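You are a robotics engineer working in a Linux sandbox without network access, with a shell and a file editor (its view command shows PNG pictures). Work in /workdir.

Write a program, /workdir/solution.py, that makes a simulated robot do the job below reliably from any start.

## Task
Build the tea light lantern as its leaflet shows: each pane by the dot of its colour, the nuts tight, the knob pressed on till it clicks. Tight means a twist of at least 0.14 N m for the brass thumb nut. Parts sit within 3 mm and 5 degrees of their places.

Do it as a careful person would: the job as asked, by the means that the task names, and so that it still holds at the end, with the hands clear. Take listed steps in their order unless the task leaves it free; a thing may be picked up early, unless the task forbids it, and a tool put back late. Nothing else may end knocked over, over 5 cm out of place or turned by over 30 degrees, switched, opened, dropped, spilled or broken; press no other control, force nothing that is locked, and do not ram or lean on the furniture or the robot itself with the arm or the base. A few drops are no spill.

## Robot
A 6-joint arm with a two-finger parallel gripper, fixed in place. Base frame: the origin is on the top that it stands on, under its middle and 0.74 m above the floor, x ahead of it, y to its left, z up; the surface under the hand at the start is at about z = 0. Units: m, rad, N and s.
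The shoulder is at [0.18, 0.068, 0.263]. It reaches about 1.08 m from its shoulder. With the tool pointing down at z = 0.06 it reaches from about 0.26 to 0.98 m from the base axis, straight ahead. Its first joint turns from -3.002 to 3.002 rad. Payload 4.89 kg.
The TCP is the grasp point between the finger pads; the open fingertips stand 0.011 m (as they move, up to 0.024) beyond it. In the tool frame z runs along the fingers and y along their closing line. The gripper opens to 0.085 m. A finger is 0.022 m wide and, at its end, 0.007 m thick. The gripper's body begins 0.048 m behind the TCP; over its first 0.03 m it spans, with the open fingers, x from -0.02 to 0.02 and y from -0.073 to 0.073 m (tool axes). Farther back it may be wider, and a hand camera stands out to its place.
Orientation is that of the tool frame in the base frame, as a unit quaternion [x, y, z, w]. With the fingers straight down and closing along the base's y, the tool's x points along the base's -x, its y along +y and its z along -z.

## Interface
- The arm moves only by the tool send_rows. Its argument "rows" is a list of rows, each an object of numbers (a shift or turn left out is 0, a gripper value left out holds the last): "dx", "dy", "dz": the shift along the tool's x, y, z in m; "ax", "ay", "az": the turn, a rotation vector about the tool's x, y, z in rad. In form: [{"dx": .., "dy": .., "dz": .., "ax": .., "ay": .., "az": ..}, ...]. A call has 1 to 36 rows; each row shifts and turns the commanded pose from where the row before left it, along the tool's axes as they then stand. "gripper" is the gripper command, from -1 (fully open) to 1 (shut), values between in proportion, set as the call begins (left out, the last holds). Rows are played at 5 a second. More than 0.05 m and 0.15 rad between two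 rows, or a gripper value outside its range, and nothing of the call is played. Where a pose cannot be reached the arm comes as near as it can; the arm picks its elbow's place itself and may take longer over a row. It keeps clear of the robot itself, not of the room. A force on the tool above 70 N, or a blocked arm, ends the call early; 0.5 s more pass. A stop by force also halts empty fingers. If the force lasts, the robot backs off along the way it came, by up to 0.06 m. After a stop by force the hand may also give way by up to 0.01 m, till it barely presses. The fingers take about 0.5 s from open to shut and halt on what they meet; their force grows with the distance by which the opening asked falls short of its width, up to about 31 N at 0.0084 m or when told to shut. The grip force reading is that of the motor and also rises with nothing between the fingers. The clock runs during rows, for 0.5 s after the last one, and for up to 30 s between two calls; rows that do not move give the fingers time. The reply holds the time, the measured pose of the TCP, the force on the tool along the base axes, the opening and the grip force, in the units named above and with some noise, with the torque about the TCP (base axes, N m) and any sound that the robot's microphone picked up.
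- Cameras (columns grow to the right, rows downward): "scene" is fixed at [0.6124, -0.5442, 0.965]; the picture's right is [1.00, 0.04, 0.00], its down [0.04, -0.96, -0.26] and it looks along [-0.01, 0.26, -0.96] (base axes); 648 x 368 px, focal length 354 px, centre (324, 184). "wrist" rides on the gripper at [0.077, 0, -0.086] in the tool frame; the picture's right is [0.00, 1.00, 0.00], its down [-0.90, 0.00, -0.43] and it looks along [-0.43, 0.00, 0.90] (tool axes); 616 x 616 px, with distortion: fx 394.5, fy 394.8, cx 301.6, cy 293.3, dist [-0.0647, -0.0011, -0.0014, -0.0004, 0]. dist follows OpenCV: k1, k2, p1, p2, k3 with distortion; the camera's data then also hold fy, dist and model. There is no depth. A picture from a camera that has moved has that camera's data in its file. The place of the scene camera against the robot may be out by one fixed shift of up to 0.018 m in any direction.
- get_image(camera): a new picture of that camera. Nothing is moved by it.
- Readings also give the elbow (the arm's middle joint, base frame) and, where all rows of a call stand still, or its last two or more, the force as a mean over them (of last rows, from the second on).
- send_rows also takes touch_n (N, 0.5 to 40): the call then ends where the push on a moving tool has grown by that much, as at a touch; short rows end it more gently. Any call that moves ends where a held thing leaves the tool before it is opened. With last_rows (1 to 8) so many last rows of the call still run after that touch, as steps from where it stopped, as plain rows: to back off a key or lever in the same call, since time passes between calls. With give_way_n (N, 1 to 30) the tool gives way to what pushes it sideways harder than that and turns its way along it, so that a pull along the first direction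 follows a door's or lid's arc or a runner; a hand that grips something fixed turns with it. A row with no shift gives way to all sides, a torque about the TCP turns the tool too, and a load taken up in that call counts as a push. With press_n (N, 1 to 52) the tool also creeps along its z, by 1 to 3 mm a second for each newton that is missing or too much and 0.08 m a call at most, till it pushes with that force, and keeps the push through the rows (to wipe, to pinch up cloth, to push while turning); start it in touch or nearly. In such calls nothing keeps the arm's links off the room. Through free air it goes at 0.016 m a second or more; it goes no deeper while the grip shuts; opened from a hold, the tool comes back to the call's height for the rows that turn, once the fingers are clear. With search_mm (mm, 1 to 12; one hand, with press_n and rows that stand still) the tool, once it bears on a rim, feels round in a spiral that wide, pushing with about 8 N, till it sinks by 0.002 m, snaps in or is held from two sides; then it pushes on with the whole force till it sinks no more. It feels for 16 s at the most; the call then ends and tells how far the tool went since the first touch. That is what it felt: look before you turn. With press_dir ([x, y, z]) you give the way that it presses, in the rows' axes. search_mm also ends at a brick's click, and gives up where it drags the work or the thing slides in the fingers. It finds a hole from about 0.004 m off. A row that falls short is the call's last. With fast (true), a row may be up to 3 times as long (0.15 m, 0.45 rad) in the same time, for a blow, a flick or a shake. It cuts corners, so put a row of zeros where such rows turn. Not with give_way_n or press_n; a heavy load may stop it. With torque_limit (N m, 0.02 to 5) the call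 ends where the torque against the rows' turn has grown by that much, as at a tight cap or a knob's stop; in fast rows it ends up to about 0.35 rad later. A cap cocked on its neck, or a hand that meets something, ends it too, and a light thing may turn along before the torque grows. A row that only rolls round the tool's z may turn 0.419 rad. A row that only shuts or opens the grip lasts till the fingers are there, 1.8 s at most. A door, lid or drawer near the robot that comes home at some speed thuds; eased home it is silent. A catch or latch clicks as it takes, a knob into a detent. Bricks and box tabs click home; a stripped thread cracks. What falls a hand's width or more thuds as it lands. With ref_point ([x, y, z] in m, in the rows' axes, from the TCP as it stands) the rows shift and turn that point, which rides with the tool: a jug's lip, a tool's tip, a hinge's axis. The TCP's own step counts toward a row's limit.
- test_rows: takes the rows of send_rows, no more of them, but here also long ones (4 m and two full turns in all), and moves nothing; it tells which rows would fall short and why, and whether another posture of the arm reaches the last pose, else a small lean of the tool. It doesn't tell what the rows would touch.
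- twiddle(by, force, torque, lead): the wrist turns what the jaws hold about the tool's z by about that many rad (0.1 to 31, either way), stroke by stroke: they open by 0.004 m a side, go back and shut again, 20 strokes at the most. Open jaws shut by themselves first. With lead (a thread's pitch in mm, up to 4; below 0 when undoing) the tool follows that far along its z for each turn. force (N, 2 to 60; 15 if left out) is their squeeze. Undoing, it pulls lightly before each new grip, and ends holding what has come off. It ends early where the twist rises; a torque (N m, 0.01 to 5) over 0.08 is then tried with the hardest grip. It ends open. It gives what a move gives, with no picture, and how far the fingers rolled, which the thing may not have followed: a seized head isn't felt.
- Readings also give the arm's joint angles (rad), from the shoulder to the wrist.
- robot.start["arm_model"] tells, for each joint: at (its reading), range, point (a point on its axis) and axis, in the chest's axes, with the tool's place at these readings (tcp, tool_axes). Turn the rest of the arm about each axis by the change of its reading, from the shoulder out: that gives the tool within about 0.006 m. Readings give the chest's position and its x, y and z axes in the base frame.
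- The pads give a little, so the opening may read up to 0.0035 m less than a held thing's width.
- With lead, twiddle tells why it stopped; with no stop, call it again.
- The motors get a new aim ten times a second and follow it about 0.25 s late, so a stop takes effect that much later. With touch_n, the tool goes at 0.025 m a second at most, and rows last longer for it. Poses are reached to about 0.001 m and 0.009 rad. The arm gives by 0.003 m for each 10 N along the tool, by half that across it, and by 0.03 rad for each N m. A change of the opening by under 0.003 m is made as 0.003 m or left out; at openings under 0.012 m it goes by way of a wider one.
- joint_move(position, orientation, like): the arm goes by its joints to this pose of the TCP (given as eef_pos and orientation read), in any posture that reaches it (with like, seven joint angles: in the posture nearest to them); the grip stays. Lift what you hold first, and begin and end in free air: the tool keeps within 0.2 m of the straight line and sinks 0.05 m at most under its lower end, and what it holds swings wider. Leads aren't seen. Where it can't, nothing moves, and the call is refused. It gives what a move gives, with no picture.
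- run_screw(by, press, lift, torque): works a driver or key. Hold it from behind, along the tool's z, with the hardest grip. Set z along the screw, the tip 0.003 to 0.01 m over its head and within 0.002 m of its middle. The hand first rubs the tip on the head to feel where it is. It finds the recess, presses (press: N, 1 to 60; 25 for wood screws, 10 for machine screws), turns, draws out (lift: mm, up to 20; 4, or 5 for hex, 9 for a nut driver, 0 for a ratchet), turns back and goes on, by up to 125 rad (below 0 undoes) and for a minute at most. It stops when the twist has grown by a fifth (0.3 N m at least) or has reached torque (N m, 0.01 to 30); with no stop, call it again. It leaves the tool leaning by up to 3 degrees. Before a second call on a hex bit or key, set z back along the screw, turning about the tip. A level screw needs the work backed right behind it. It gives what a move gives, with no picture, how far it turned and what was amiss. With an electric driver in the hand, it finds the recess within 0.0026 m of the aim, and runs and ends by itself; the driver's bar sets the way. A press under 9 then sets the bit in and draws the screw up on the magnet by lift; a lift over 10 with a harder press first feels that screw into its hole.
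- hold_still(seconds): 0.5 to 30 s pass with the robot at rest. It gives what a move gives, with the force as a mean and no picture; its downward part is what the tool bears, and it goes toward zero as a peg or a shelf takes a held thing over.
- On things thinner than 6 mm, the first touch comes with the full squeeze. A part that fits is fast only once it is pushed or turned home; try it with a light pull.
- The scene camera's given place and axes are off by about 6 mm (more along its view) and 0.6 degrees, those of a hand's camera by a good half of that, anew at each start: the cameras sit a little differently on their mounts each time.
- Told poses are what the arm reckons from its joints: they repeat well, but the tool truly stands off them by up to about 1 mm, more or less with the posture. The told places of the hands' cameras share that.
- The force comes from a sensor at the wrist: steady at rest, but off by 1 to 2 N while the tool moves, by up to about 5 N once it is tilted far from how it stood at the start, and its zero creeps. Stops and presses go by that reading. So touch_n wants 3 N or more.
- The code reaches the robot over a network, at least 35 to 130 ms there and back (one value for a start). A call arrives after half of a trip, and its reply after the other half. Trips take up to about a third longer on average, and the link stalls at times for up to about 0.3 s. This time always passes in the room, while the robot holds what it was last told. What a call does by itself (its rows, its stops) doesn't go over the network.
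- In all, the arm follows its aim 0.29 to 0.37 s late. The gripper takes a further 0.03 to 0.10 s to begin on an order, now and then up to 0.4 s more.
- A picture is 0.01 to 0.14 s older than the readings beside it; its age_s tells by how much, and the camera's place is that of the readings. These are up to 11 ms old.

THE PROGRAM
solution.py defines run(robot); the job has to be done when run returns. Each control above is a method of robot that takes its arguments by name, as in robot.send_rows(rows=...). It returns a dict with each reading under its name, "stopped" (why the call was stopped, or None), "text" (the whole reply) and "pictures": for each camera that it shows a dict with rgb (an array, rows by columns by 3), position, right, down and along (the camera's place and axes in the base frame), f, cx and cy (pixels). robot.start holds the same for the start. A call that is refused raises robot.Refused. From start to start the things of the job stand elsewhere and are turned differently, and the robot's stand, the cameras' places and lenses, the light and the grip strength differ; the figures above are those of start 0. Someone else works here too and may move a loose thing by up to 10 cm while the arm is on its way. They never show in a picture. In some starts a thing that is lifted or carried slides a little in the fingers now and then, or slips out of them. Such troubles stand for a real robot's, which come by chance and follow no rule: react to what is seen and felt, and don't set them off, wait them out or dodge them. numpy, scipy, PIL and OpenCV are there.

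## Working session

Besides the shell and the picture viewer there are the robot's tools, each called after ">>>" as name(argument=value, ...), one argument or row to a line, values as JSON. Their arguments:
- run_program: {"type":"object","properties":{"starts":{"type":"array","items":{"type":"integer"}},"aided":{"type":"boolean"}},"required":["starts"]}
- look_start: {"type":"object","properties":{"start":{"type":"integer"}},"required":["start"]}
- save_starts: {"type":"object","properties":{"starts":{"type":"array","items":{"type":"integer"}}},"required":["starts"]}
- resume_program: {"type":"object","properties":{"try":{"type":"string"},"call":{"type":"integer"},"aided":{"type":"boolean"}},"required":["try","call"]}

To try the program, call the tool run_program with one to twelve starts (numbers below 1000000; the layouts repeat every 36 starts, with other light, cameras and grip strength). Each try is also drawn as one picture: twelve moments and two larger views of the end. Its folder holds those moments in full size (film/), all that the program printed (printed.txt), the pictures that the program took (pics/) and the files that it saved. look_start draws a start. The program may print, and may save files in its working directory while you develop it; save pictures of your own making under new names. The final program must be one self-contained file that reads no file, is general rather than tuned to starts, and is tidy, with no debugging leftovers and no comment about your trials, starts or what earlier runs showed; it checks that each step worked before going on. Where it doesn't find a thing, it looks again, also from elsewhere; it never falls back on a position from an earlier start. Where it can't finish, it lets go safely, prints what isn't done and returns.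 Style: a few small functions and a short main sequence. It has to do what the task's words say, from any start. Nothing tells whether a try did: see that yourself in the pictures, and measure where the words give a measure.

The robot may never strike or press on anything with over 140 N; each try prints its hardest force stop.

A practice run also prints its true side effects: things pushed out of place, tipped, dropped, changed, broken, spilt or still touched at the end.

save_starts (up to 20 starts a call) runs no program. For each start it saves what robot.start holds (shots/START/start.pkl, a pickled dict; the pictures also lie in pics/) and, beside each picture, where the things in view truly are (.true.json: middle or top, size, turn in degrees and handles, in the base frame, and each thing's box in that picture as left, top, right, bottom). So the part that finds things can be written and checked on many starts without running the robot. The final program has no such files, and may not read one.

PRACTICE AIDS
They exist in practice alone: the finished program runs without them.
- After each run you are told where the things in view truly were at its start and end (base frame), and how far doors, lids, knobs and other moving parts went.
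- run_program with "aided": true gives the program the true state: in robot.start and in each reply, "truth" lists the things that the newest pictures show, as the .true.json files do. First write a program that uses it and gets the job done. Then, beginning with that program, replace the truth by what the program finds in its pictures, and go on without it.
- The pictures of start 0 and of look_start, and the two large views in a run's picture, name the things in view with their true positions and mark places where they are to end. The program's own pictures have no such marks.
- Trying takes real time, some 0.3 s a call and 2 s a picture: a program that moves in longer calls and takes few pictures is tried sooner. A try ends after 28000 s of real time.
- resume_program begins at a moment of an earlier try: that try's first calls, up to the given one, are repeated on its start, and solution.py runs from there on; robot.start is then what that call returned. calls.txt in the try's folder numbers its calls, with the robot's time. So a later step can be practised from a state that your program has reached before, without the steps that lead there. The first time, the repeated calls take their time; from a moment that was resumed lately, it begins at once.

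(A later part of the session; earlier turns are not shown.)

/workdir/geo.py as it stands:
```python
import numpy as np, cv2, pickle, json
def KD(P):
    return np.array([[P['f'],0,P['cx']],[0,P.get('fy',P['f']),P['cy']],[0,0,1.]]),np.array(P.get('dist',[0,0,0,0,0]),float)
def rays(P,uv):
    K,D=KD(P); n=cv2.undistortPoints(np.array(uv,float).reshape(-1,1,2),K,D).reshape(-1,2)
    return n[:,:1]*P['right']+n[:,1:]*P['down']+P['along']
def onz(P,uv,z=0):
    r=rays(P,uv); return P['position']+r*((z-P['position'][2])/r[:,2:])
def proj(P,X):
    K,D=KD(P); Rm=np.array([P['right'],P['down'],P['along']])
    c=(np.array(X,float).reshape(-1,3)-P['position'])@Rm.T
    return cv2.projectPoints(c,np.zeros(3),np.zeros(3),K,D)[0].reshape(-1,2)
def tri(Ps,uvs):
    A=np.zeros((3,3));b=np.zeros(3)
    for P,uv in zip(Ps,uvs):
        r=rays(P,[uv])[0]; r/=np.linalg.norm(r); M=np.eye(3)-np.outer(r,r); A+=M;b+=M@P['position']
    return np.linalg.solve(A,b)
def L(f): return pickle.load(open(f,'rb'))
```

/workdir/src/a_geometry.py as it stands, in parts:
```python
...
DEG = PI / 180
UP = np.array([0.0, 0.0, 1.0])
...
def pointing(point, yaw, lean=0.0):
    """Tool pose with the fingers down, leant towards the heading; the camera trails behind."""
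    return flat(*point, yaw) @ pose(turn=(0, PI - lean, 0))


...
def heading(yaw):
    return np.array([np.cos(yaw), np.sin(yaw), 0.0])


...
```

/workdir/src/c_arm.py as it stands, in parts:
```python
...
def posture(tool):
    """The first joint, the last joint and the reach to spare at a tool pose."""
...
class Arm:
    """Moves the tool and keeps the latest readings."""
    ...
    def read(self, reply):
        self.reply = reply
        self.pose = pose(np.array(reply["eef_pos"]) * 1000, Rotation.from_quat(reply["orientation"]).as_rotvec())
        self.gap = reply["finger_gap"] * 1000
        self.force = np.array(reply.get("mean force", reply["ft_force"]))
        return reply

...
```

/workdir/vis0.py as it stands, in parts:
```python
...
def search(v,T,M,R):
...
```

>>> run_program(
  starts=[5,9,14],
  aided=true,
)

```text
start 5: the program ran to its end; ended at 13 s after 15 calls; force stops 0; side effects: none; picture: runs/010_start5/film.png
truly, at the start (base frame, m): slate lantern base middle [0.215, -0.563, 0.056], turned -91.0 degrees; cork coaster middle [0.244, -0.327, 0.007], turned 174.0 degrees; tea light holder middle [0.057, -0.535, 0.007], turned -62.0 degrees; white tea light middle [0.34, -0.481, 0.014], turned 41.0 degrees; grooved post middle [0.203, -0.395, 0.039], turned -130.0 degrees; grooved post middle [0.107, -0.317, 0.039], turned 86.0 degrees; grooved post middle [0.125, -0.411, 0.039], turned 93.0 degrees; grooved post middle [0.249, -0.214, 0.039], turned -54.0 degrees; red pane middle [0.285, -0.843, 0.042], turned -101.0 degrees; yellow pane middle [0.203, -0.828, 0.042], turned -101.0 degrees; green pane middle [0.324, -0.851, 0.042], turned -101.0 degrees; blue pane middle [0.242, -0.835, 0.042], turned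 -101.0 degrees; top frame middle [0.357, -0.341, 0.017], turned -86.0 degrees; copper vent cowl middle [0.371, -0.571, 0.025], turned -104.0 degrees; brass thumb nut middle [-0.008, -0.671, 0.009], turned 141.0 degrees; brass thumb nut middle [0.193, -0.683, 0.009], turned -105.0 degrees
truly, at the end (base frame, m): slate lantern base middle [0.215, -0.563, 0.056], turned -91.0 degrees; cork coaster middle [0.244, -0.327, 0.007], turned 174.0 degrees; tea light holder middle [0.057, -0.535, 0.007], turned -62.0 degrees; white tea light middle [0.34, -0.481, 0.014], turned 41.0 degrees; grooved post middle [0.203, -0.395, 0.039], turned -130.0 degrees; grooved post middle [0.107, -0.317, 0.039], turned 86.0 degrees; grooved post middle [0.125, -0.411, 0.039], turned 93.0 degrees; grooved post middle [0.249, -0.214, 0.039], turned -54.0 degrees; red pane middle [0.285, -0.843, 0.042], turned -101.0 degrees; yellow pane middle [0.203, -0.828, 0.042], turned -101.0 degrees; green pane middle [0.324, -0.851, 0.042], turned -101.0 degrees; blue pane middle [0.242, -0.835, 0.042], turned -101.0 degrees; top frame middle [0.357, -0.341, 0.017], turned -86.0 degrees; copper vent cowl middle [0.371, -0.571, 0.025], turned -104.0 degrees; brass thumb nut middle [-0.008, -0.671, 0.009], turned 141.0 degrees; brass thumb nut middle [0.193, -0.683, 0.009], turned -105.0 degrees

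start 9: the program ran to its end; ended at 14 s after 14 calls; force stops 0; side effects: none; picture: runs/010_start9/film.png
truly, at the start (base frame, m): slate lantern base middle [0.325, 0.711, 0.056], turned 46.0 degrees; cork coaster middle [0.314, 0.472, 0.007], turned 136.0 degrees; tea light holder middle [0.115, 0.641, 0.007], turned 159.0 degrees; white tea light middle [0.194, 0.605, 0.014], turned -77.0 degrees; grooved post middle [0.228, 0.415, 0.039], turned 67.0 degrees; grooved post middle [0.241, 0.567, 0.039], turned -116.0 degrees; grooved post middle [0.365, 0.597, 0.039], turned -151.0 degrees; grooved post middle [0.1, 0.741, 0.039], turned 66.0 degrees; red pane middle [0.55, 0.846, 0.042], turned 35.0 degrees; yellow pane middle [0.598, 0.777, 0.042], turned 35.0 degrees; green pane middle [0.528, 0.879, 0.042], turned 35.0 degrees; blue pane middle [0.575, 0.81, 0.042], turned 35.0 degrees; top frame middle [0.043, 0.55, 0.017], turned 40.0 degrees; copper vent cowl middle [0.19, 0.791, 0.025], turned 43.0 degrees; brass thumb nut middle [0.5, 0.696, 0.009], turned 26.0 degrees; brass thumb nut middle [0.473, 0.763, 0.009], turned 143.0 degrees
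truly, at the end (base frame, m): slate lantern base middle [0.325, 0.711, 0.056], turned 46.0 degrees; cork coaster middle [0.314, 0.472, 0.007], turned 136.0 degrees; tea light holder middle [0.115, 0.641, 0.007], turned 159.0 degrees; white tea light middle [0.194, 0.605, 0.014], turned -77.0 degrees; grooved post middle [0.228, 0.415, 0.039], turned 67.0 degrees; grooved post middle [0.241, 0.567, 0.039], turned -116.0 degrees; grooved post middle [0.365, 0.597, 0.039], turned -151.0 degrees; red pane middle [0.55, 0.846, 0.042], turned 35.0 degrees; yellow pane middle [0.598, 0.777, 0.042], turned 35.0 degrees; green pane middle [0.528, 0.879, 0.042], turned 35.0 degrees; blue pane middle [0.575, 0.81, 0.042], turned 35.0 degrees; top frame middle [0.043, 0.55, 0.017], turned 40.0 degrees; copper vent cowl middle [0.19, 0.791, 0.025], turned 43.0 degrees; brass thumb nut middle [0.5, 0.696, 0.009], turned 26.0 degrees; brass thumb nut middle [0.473, 0.763, 0.009], turned 143.0 degrees; brass thumb nut middle [0.397, 0.799, 0.009], turned 73.0 degrees

start 14: the program ran to its end; ended at 12 s after 14 calls; force stops 0; side effects: none; picture: runs/010_start14/film.png
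truly, at the start (base frame, m): slate lantern base middle [0.203, -0.642, 0.056], turned -98.0 degrees; cork coaster middle [0.025, -0.41, 0.007], turned 113.0 degrees; tea light holder middle [0.016, -0.705, 0.007], turned 61.0 degrees; white tea light middle [0.33, -0.534, 0.014], turned -92.0 degrees; grooved post middle [0.265, -0.327, 0.039], turned -76.0 degrees; grooved post middle [0.198, -0.312, 0.039], turned -83.0 degrees; grooved post middle [0.065, -0.581, 0.039], turned 151.0 degrees; grooved post middle [0.002, -0.562, 0.039], turned 158.0 degrees; red pane middle [0.107, -0.894, 0.042], turned -84.0 degrees; yellow pane middle [0.024, -0.903, 0.042], turned -84.0 degrees; green pane middle [0.147, -0.889, 0.042], turned -84.0 degrees; blue pane middle [0.064, -0.898, 0.042], turned -84.0 degrees; top frame middle [0.346, -0.427, 0.017], turned -85.0 degrees; copper vent cowl middle [0.364, -0.638, 0.025], turned -108.0 degrees; brass thumb nut middle [0.09, -0.792, 0.009], turned 140.0 degrees; brass thumb nut middle [0.201, -0.778, 0.009], turned -99.0 degrees
truly, at the end (base frame, m): slate lantern base middle [0.203, -0.642, 0.056], turned -98.0 degrees; cork coaster middle [0.025, -0.41, 0.007], turned 113.0 degrees; tea light holder middle [0.016, -0.705, 0.007], turned 61.0 degrees; white tea light middle [0.33, -0.534, 0.014], turned -92.0 degrees; grooved post middle [0.265, -0.327, 0.039], turned -76.0 degrees; grooved post middle [0.198, -0.312, 0.039], turned -83.0 degrees; grooved post middle [0.065, -0.581, 0.039], turned 151.0 degrees; grooved post middle [0.002, -0.562, 0.039], turned 158.0 degrees; red pane middle [0.107, -0.894, 0.042], turned -84.0 degrees; yellow pane middle [0.024, -0.903, 0.042], turned -84.0 degrees; green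 pane middle [0.147, -0.889, 0.042], turned -84.0 degrees; blue pane middle [0.064, -0.898, 0.042], turned -84.0 degrees; top frame middle [0.346, -0.427, 0.017], turned -85.0 degrees; copper vent cowl middle [0.364, -0.638, 0.025], turned -108.0 degrees; brass thumb nut middle [0.09, -0.792, 0.009], turned 140.0 degrees; brass thumb nut middle [0.201, -0.778, 0.009], turned -99.0 degrees
```

```bash
cd /workdir && cat runs/010_start5/log.txt | cut -c1-700; echo; cat runs/010_start9/log.txt| cut -c1-500; echo; cat runs/010_start14/log.txt | cut -c1-500
```

```text
raise TEST every row is in reach
raise True [-182. -754.  380.]  [-2.051, 0.757, 0.0, 0.686, 1.443, 1.574, -2.053]
in TEST would fall short: row 1, 2, 3 (row 1: the arm would meet the robot's body; short by 0.096 m and 0.593 rad; no clear posture reaches the last pose from here; it does with the tool turned by [0.122, 0.506, 0.0] rad about the base axes)
in False [-182. -752.  380.] ['t: 2.0', 'eef_pos: [-0.1818, -0.7517, 0.3797]'] [-2.053, 0.749, 0.0, 0.702, 1.45, 1.574, -2.035]
t: 2.0
eef_pos: [-0.1818, -0.7517, 0.3797]
orientation: [0.008, 1.0, 0.001, -0.002]
ft_force: [-0.3, -0.2, -0.4]
ft_torque: [0.02, -0.04, -0.03]
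finger_gap: 0.0852
grasp_force: 0.0
joint angles: [-2.053, 0.749, 0.0, 0.702, 1.45, 1.574, -2.035]
elbow: [-0.0681, -0.26, 0.5749]
out of reach, approached as far as the arm can: row 1 (row 1: the arm would meet the robot's body; short by 0.02 m and 0.122 rad)
joints allow a turn about the tool's z of: [5.061, -0.873]
chest position: [-0.0002, 0.0001, 0.2631]
chest axes: [[1.0, 0.0, 0.0], [0.0, 1.0, 0.0], [0.0, 0.0, 1.0]]
jm t: 4.7
eef_pos: [0.1711, -0.4481, 0.3797]
orientation: [0.568, 0.823, 0.001, 0.0]
ft_force: [-1.0, 0.1, -0.3]
ft_torque: [-0.05, -0.15, -0.02]
finger_gap: 0.0852
grasp_force: 0.1
joint angles: [-1.623, -0.105, 0.0, 1.84, 1.733, 1.571, -0.415]
elbow: [0.069, 0.044, 0.6859]
chest position: [-0.0002, 0.0002, 0.2631]
chest axes: [[1.0, 0.0001, 0.0], [-0.0001, 1.0, 0.0], [0.0, 0.0, 1.0]]
round TEST would fall short: row 2 (row 2: the arm would meet the robot's body; short by 0.004 m and 0.017 rad; another posture of the arm reaches the last pose)
round False [ -13. -480.  380.] ['t: 6.5', 'eef_pos: [-0.0126, -0.4795, 0.3805]'] [-2.0, -0.049, 0.0, 1.787, 1.74, 1.571, -0.407]
s491 -150 TEST every row is in reach
s491 -150 True [  35. -512.  340.]  [-1.883, 0.042, 0.0, 1.803, 1.843, 1.571, -0.679]
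s340 -150 TEST would fall short: row 1, 2 (row 1: the arm would meet the robot's body; short by 0.015 m and 0.0 rad; no clear posture reaches the last pose from here; it does with the tool turned by [-0.192, 0.489, 0.0] rad about the base axes)
s340 -150 False [  14. -456.  340.] ['t: 9.2', 'eef_pos: [0.0135, -0.456, 0.3402]'] [-1.97, -0.096, 0.0, 1.936, 1.841, 1.567, -0.766]
s340 150 TEST would fall short: row 1, 2, 3 (row 1: the arm would meet the robot's body; short by 0.102 m and 0.0 rad; another posture of the arm reaches the last pose)
s340 150 False [  17. -454.  340.] ['t: 10.2', 'eef_pos: [0.0167, -0.4542, 0.3404]'] [-1.965, -0.099, 0.0, 1.939, 1.84, 1.569, -0.761]
s491 150 TEST every row is in reach
s491 150 True [ 316. -404.  339.]  [-1.288, -0.04, 0.0, 1.885, 1.841, 1.574, -0.084]

raise TEST every row is in reach
raise True [-97. 443. 380.]  [1.623, -0.086, 0.0, 1.82, 1.737, 1.569, 1.62]
in TEST every row is in reach
in True [-103.  469.  380.]  [1.634, -0.017, 0.0, 1.756, 1.737, 1.573, -0.154]
round TEST every row is in reach
round True [200. 436. 380.]  [0.965, -0.113, 0.0, 1.845, 1.73, 1.573, -0.18]
s580 -150 TEST every row is in reach
s580 -150 True [378. 466. 341.]  [0.735, 0.166, 0.0, 1.662, 1.824, 1.574, -0.414]
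s340 -150 TEST every row is in reach
s340 -150 True [278. 247. 340.]  [0.433, -0.454, 0.0, 2.187, 1.735, 1.574, -0.714]
s340 150 TEST would fall short: row 1, 2, 3 (row 1: the arm would meet the robot's body; short by 0.059 m and 0.0 rad; no clear posture reaches the last pose from here; it does with the tool turned by [-0.244, -0.087, 0.0] rad about the base axes)
s340 150 False [240. 265. 340.] ['t: 12.8', 'eef_pos: [0.2395, 0.2652, 0.3404]'] [0.548, -0.48, 0.0, 2.199, 1.719, 1.578, -0.599]
s580 150 TEST would fall short: row 1, 2, 3 (row 1: the arm would meet the robot's body; short by 0.117 m and 0.0 rad; another posture of the arm reaches the last pose)
s580 150 False [240. 265. 340.] ['t: 13.9', 'eef_pos: [0.2396, 0.2652, 0.3404]'] [0.548, -0.48, 0.0, 2.199, 1.719, 1.576, -0.599]

raise TEST every row is in reach
raise True [ 266. -544.  380.]  [-1.442, 0.185, 0.0, 1.536, 1.721, 1.571, -1.443]
in TEST every row is in reach
in True [ 211. -431.  380.]  [-1.531, -0.117, 0.0, 1.85, 1.731, 1.574, -0.41]
round TEST every row is in reach
round True [ 145. -457.  380.]  [-1.682, -0.098, 0.0, 1.831, 1.733, 1.567, -0.417]
s526 -150 TEST every row is in reach
s526 -150 True [  15. -547.  340.]  [-1.901, 0.127, 0.0, 1.707, 1.833, 1.567, -0.637]
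s340 -150 TEST would fall short: row 1, 2 (row 1: the arm would meet the robot's body; short by 0.012 m and 0.0 rad; no clear posture reaches the last pose from here; it does with the tool turned by [0.244, 0.471, 0.0] rad about the base axes)
s340 -150 False [  -9. -468.  340.] ['t: 8.2', 'eef_pos: [-0.0086, -0.4679, 0.3402]'] [-2.005, -0.058, 0.0, 1.901, 1.843, 1.567, -0.742]
s340 150 TEST would fall short: row 1, 2, 3 (row 1: the arm would meet the robot's body; short by 0.087 m and 0.0 rad; another posture of the arm reaches the last pose)
s340 150 False [   6. -457.  340.] ['t: 9.2', 'eef_pos: [0.0062, -0.4572, 0.3405]'] [-1.984, -0.089, 0.0, 1.927, 1.84, 1.569, -0.719]
s526 150 TEST every row is in reach
s526 150 True [ 302. -457.  339.]  [-1.346, 0.052, 0.0, 1.794, 1.847, 1.571, -0.082]
```

```bash
cd /workdir && python -c "
import cv2,numpy as np
ims=[cv2.imread(f'shots/{k}/pics/000_scene.png') for k in (5,9,14,33)]
cv2.imwrite('v/a.png',np.vstack([np.hstack(ims[:2]),np.hstack(ims[2:])]))
import json
for k in range(36):
    j=json.load(open(f'shots/{k}/pics/000_scene.json')); print(k,j['position'],end='; ')
"; ls runs/010_start5/film
```

```text
0 [0.6124, -0.5442, 0.965]; 1 [-0.1337, 0.0572, 0.6026]; 2 [-0.4249, 0.0002, 0.9054]; 3 [0.4691, -0.455, 0.9904]; 4 [0.2308, -0.3685, 0.9747]; 5 [-0.0265, -0.8082, 0.9704]; 6 [0.0386, -0.5011, 0.869]; 7 [-0.0728, -0.2184, 0.815]; 8 [-0.3589, -0.0308, 0.8704]; 9 [0.3187, -0.0259, 0.8289]; 10 [-0.0952, 0.0366, 0.6334]; 11 [0.4096, -0.3982, 0.9827]; 12 [-0.1671, -0.0045, 0.4999]; 13 [-0.2591, -0.0368, 1.0134]; 14 [-0.3116, -0.1573, 0.7068]; 15 [0.0969, -0.1115, 0.9443]; 16 [0.0712, -0.3533, 0.7736]; 17 [0.4555, -0.691, 1.3074]; 18 [-0.0765, -0.2429, 0.6503]; 19 [0.2298, -0.2829, 0.977]; 20 [0.2497, -0.1878, 0.9686]; 21 [-0.1801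, -0.0243, 0.645]; 22 [-0.1208, -0.0693, 0.6407]; 23 [-0.0679, -0.2207, 0.7971]; 24 [0.5146, -0.535, 1.0221]; 25 [0.4224, -0.4209, 1.0147]; 26 [-0.0707, -0.3334, 0.6819]; 27 [-0.1474, -0.3248, 0.6555]; 28 [-0.0653, -0.2979, 0.6569]; 29 [0.0095, -0.2255, 0.8077]; 30 [-0.1672, -0.2053, 1.1281]; 31 [0.5407, -0.5618, 0.9896]; 32 [-0.2059, -0.2779, 0.595]; 33 [0.484, -0.5708, 1.0094]; 34 [-0.0134, -0.2734, 0.6637]; 35 [0.429, -0.6706, 0.9447]; 00_0s.png
01_0s.png
02_7s.png
03_7s.png
04_7s.png
05_7s.png
06_13s.png
07_13s.png
08_13s.png
09_13s.png
10_13s.png
11_13s.png
```

View /workdir/runs/010_start9/film.png

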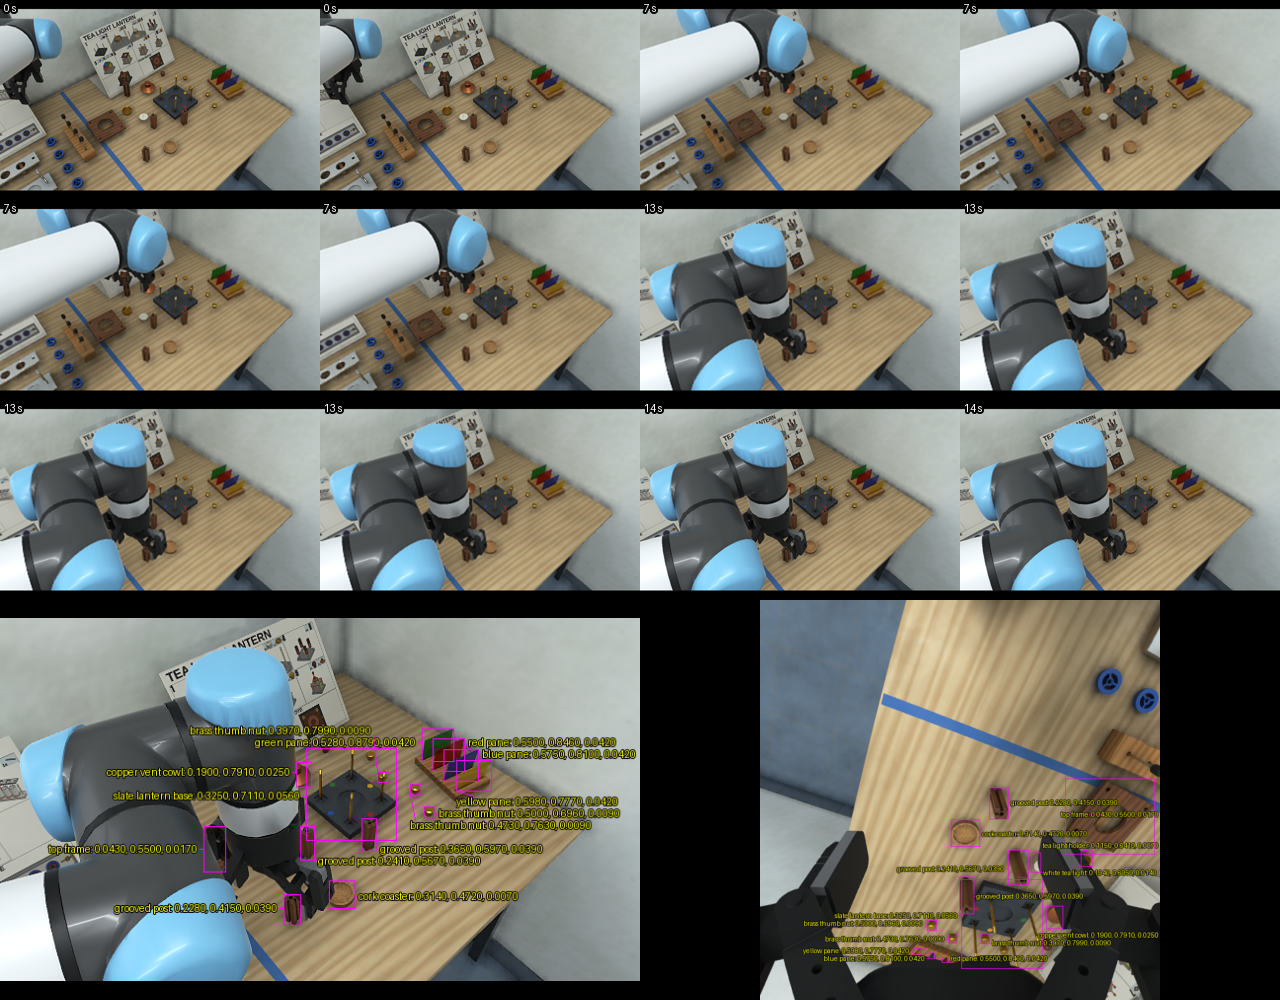

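```bash
cd /workdir && cat > t1.py <<'EOF'

def run(robot):
    import re,time
    log=open('log.txt','w')
    def P(*a): print(*a,file=log,flush=True)
    a=Arm(robot)
    T=pointing((480,0,380),0)
    a.read(robot.joint_move(position=(T[:3,3]/1000).tolist(),orientation=Rotation.from_matrix(T[:3,:3]).as_quat().tolist())); a.aim=a.pose
    P(a.reply['joint angles'])
    for z in (20,150,300):
      for r in (230,260,300,350,420,500,600,750):
        out=[]
        for s in (-1,1):
            bs=[s*k*4*DEG for k in range(33)]
            G=[pointing(heading(b)*r+UP*z,b) for b in bs]
            rows=a.rows(G,1500,3)
            t0=time.time(); t=robot.test_rows(rows=rows)['text']
            m=re.search(r'row (\d+): ([^;]*)',t)
            if m:
                k=int(m.group(1))-1; out.append((round(bs[k]/DEG),round(posture(G[k])[0],2),m.group(2)[-20:],round(time.time()-t0,1)))
            else: out.append(t[:20])
        P(z,r,out)
EOF
cat src/a_geometry.py src/c_arm.py t1.py > solution.py
```

```text
(no output)
```

>>> run_program(
  starts=[14,9],
  aided=true,
)

```text
start 14: the program ran to its end; ended at 7 s after 49 calls; force stops 0; side effects: none; picture: runs/011_start14/film.png
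truly, at the start (base frame, m): slate lantern base middle [0.203, -0.642, 0.056], turned -98.0 degrees; cork coaster middle [0.025, -0.41, 0.007], turned 113.0 degrees; tea light holder middle [0.016, -0.705, 0.007], turned 61.0 degrees; white tea light middle [0.33, -0.534, 0.014], turned -92.0 degrees; grooved post middle [0.265, -0.327, 0.039], turned -76.0 degrees; grooved post middle [0.198, -0.312, 0.039], turned -83.0 degrees; grooved post middle [0.065, -0.581, 0.039], turned 151.0 degrees; grooved post middle [0.002, -0.562, 0.039], turned 158.0 degrees; red pane middle [0.107, -0.894, 0.042], turned -84.0 degrees; yellow pane middle [0.024, -0.903, 0.042], turned -84.0 degrees; green pane middle [0.147, -0.889, 0.042], turned -84.0 degrees; blue pane middle [0.064, -0.898, 0.042], turned -84.0 degrees; top frame middle [0.346, -0.427, 0.017], turned -85.0 degrees; copper vent cowl middle [0.364, -0.638, 0.025], turned -108.0 degrees; brass thumb nut middle [0.09, -0.792, 0.009], turned 140.0 degrees; brass thumb nut middle [0.201, -0.778, 0.009], turned -99.0 degrees
truly, at the end (base frame, m): slate lantern base middle [0.203, -0.642, 0.056], turned -98.0 degrees; cork coaster middle [0.025, -0.41, 0.007], turned 113.0 degrees; tea light holder middle [0.016, -0.705, 0.007], turned 61.0 degrees; white tea light middle [0.33, -0.534, 0.014], turned -92.0 degrees; grooved post middle [0.265, -0.327, 0.039], turned -76.0 degrees; grooved post middle [0.198, -0.312, 0.039], turned -83.0 degrees; grooved post middle [0.065, -0.581, 0.039], turned 151.0 degrees; grooved post middle [0.002, -0.562, 0.039], turned 158.0 degrees; red pane middle [0.107, -0.894, 0.042], turned -84.0 degrees; yellow pane middle [0.024, -0.903, 0.042], turned -84.0 degrees; green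 pane middle [0.147, -0.889, 0.042], turned -84.0 degrees; blue pane middle [0.064, -0.898, 0.042], turned -84.0 degrees; top frame middle [0.346, -0.427, 0.017], turned -85.0 degrees; copper vent cowl middle [0.364, -0.638, 0.025], turned -108.0 degrees; brass thumb nut middle [0.09, -0.792, 0.009], turned 140.0 degrees; brass thumb nut middle [0.201, -0.778, 0.009], turned -99.0 degrees

start 9: the program ran to its end; ended at 8 s after 49 calls; force stops 0; side effects: none; picture: runs/011_start9/film.png
truly, at the start (base frame, m): slate lantern base middle [0.325, 0.711, 0.056], turned 46.0 degrees; cork coaster middle [0.314, 0.472, 0.007], turned 136.0 degrees; tea light holder middle [0.115, 0.641, 0.007], turned 159.0 degrees; white tea light middle [0.194, 0.605, 0.014], turned -77.0 degrees; grooved post middle [0.228, 0.415, 0.039], turned 67.0 degrees; grooved post middle [0.241, 0.567, 0.039], turned -116.0 degrees; grooved post middle [0.365, 0.597, 0.039], turned -151.0 degrees; grooved post middle [0.1, 0.741, 0.039], turned 66.0 degrees; red pane middle [0.55, 0.846, 0.042], turned 35.0 degrees; yellow pane middle [0.598, 0.777, 0.042], turned 35.0 degrees; green pane middle [0.528, 0.879, 0.042], turned 35.0 degrees; blue pane middle [0.575, 0.81, 0.042], turned 35.0 degrees; top frame middle [0.043, 0.55, 0.017], turned 40.0 degrees; copper vent cowl middle [0.19, 0.791, 0.025], turned 43.0 degrees; brass thumb nut middle [0.5, 0.696, 0.009], turned 26.0 degrees; brass thumb nut middle [0.473, 0.763, 0.009], turned 143.0 degrees
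truly, at the end (base frame, m): slate lantern base middle [0.325, 0.711, 0.056], turned 46.0 degrees; cork coaster middle [0.314, 0.472, 0.007], turned 136.0 degrees; tea light holder middle [0.115, 0.641, 0.007], turned 159.0 degrees; white tea light middle [0.194, 0.605, 0.014], turned -77.0 degrees; grooved post middle [0.228, 0.415, 0.039], turned 67.0 degrees; grooved post middle [0.241, 0.567, 0.039], turned -116.0 degrees; grooved post middle [0.365, 0.597, 0.039], turned -151.0 degrees; grooved post middle [0.1, 0.741, 0.039], turned 66.0 degrees; red pane middle [0.55, 0.846, 0.042], turned 35.0 degrees; yellow pane middle [0.598, 0.777, 0.042], turned 35.0 degrees; green pane middle [0.528, 0.879, 0.042], turned 35.0 degrees; blue pane middle [0.575, 0.81, 0.042], turned 35.0 degrees; top frame middle [0.043, 0.55, 0.017], turned 40.0 degrees; copper vent cowl middle [0.19, 0.791, 0.025], turned 43.0 degrees; brass thumb nut middle [0.5, 0.696, 0.009], turned 26.0 degrees; brass thumb nut middle [0.473, 0.763, 0.009], turned 143.0 degrees
```

View /workdir/v/a.png

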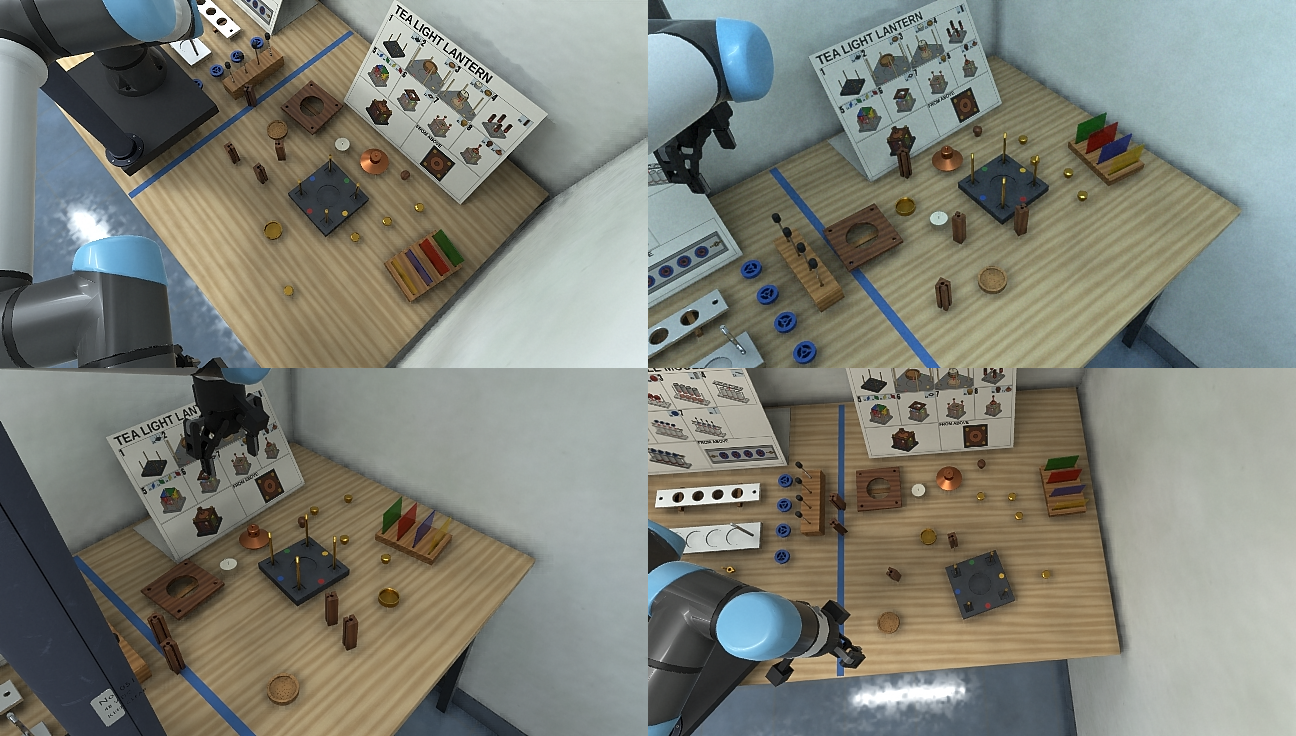

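```bash
cd /workdir && cat runs/011_start14/log.txt; diff <(cut -c1-70 runs/011_start14/log.txt) <(cut -c1-70 runs/011_start9/log.txt) | head; python -c "
from geo import *
P=L('shots/5/start.pkl')['pictures']['scene']
print(onz(P,[(122,152)],0.03)); print(onz(P,[(118,172),(215,105),(67,72)],0.03))"
```

```text
[-0.323, -0.213, 0.0, 1.929, 1.716, 1.573, -0.325]
20 230 [(0, np.float64(-0.91), "eet the robot's body", 0.2), (0, np.float64(-0.91), "eet the robot's body", 0.2)]
20 260 [(0, np.float64(-0.73), "eet the robot's body", 0.2), (0, np.float64(-0.73), "eet the robot's body", 0.2)]
20 300 [(0, np.float64(-0.59), "eet the robot's body", 0.2), (0, np.float64(-0.59), "eet the robot's body", 0.2)]
20 350 [(-56, np.float64(-1.56), "eet the robot's body", 0.3), 'every row is in reac']
20 420 [(-84, np.float64(-1.94), "eet the robot's body", 0.2), 'every row is in reac']
20 500 [(-92, np.float64(-1.99), "eet the robot's body", 0.2), 'every row is in reac']
20 600 [(-100, np.float64(-2.06), "eet the robot's body", 0.2), 'every row is in reac']
20 750 ['every row is in reac', 'every row is in reac']
150 230 [(0, np.float64(-0.91), "eet the robot's body", 0.4), (0, np.float64(-0.91), "eet the robot's body", 0.4)]
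150 260 [(0, np.float64(-0.73), "eet the robot's body", 0.4), (0, np.float64(-0.73), "eet the robot's body", 0.4)]
150 300 [(-76, np.float64(-2.01), "eet the robot's body", 0.2), (60, np.float64(0.73), "eet the robot's body", 0.2)]
150 350 [(-76, np.float64(-1.9), "eet the robot's body", 0.2), 'every row is in reac']
150 420 [(-84, np.float64(-1.94), "eet the robot's body", 0.2), 'every row is in reac']
150 500 [(-92, np.float64(-1.99), "eet the robot's body", 0.2), 'every row is in reac']
150 600 [(-92, np.float64(-1.93), "eet the robot's body", 0.2), 'every row is in reac']
150 750 [(-108, np.float64(-2.13), "eet the robot's body", 0.2), 'every row is in reac']
300 230 [(0, np.float64(-0.91), "eet the robot's body", 0.4), (0, np.float64(-0.91), "eet the robot's body", 0.4)]
300 260 [(-88, np.float64(-2.29), "eet the robot's body", 0.2), (56, np.float64(0.58), "eet the robot's body", 0.2)]
300 300 [(-76, np.float64(-2.01), "eet the robot's body", 0.2), (52, np.float64(0.56), "eet the robot's body", 0.2)]
300 350 [(-76, np.float64(-1.9), "eet the robot's body", 0.2), (52, np.float64(0.62), "eet the robot's body", 0.3)]
300 420 [(-84, np.float64(-1.94), "eet the robot's body", 0.2), (116, np.float64(1.84), "eet the robot's body", 0.1)]
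300 500 [(-96, np.float64(-2.06), "eet the robot's body", 0.2), 'every row is in reac']
300 600 [(-92, np.float64(-1.93), "eet the robot's body", 0.2), 'every row is in reac']
300 750 [(-104, np.float64(-2.07), "eet the robot's body", 0.3), 'every row is in reac']
1c1
< [-0.323, -0.213, 0.0, 1.929, 1.716, 1.573, -0.325]
---
> [-0.326, -0.213, 0.0, 1.929, 1.714, 1.569, -0.328]
5c5
< 20 350 [(-56, np.float64(-1.56), "eet the robot's body", 0.3), 'every 
---
> 20 350 [(-76, np.float64(-1.9), "eet the robot's body", 0.2), 'every r
11c11
< 150 260 [(0, np.float64(-0.73), "eet the robot's body", 0.4), (0, np.f
[[-0.10648361 -0.11854039  0.03      ]]
[[-0.14374905 -0.16035005  0.03      ]
 [ 0.15545926 -0.16409817  0.03      ]
 [-0.08909942  0.19965279  0.03      ]]
```

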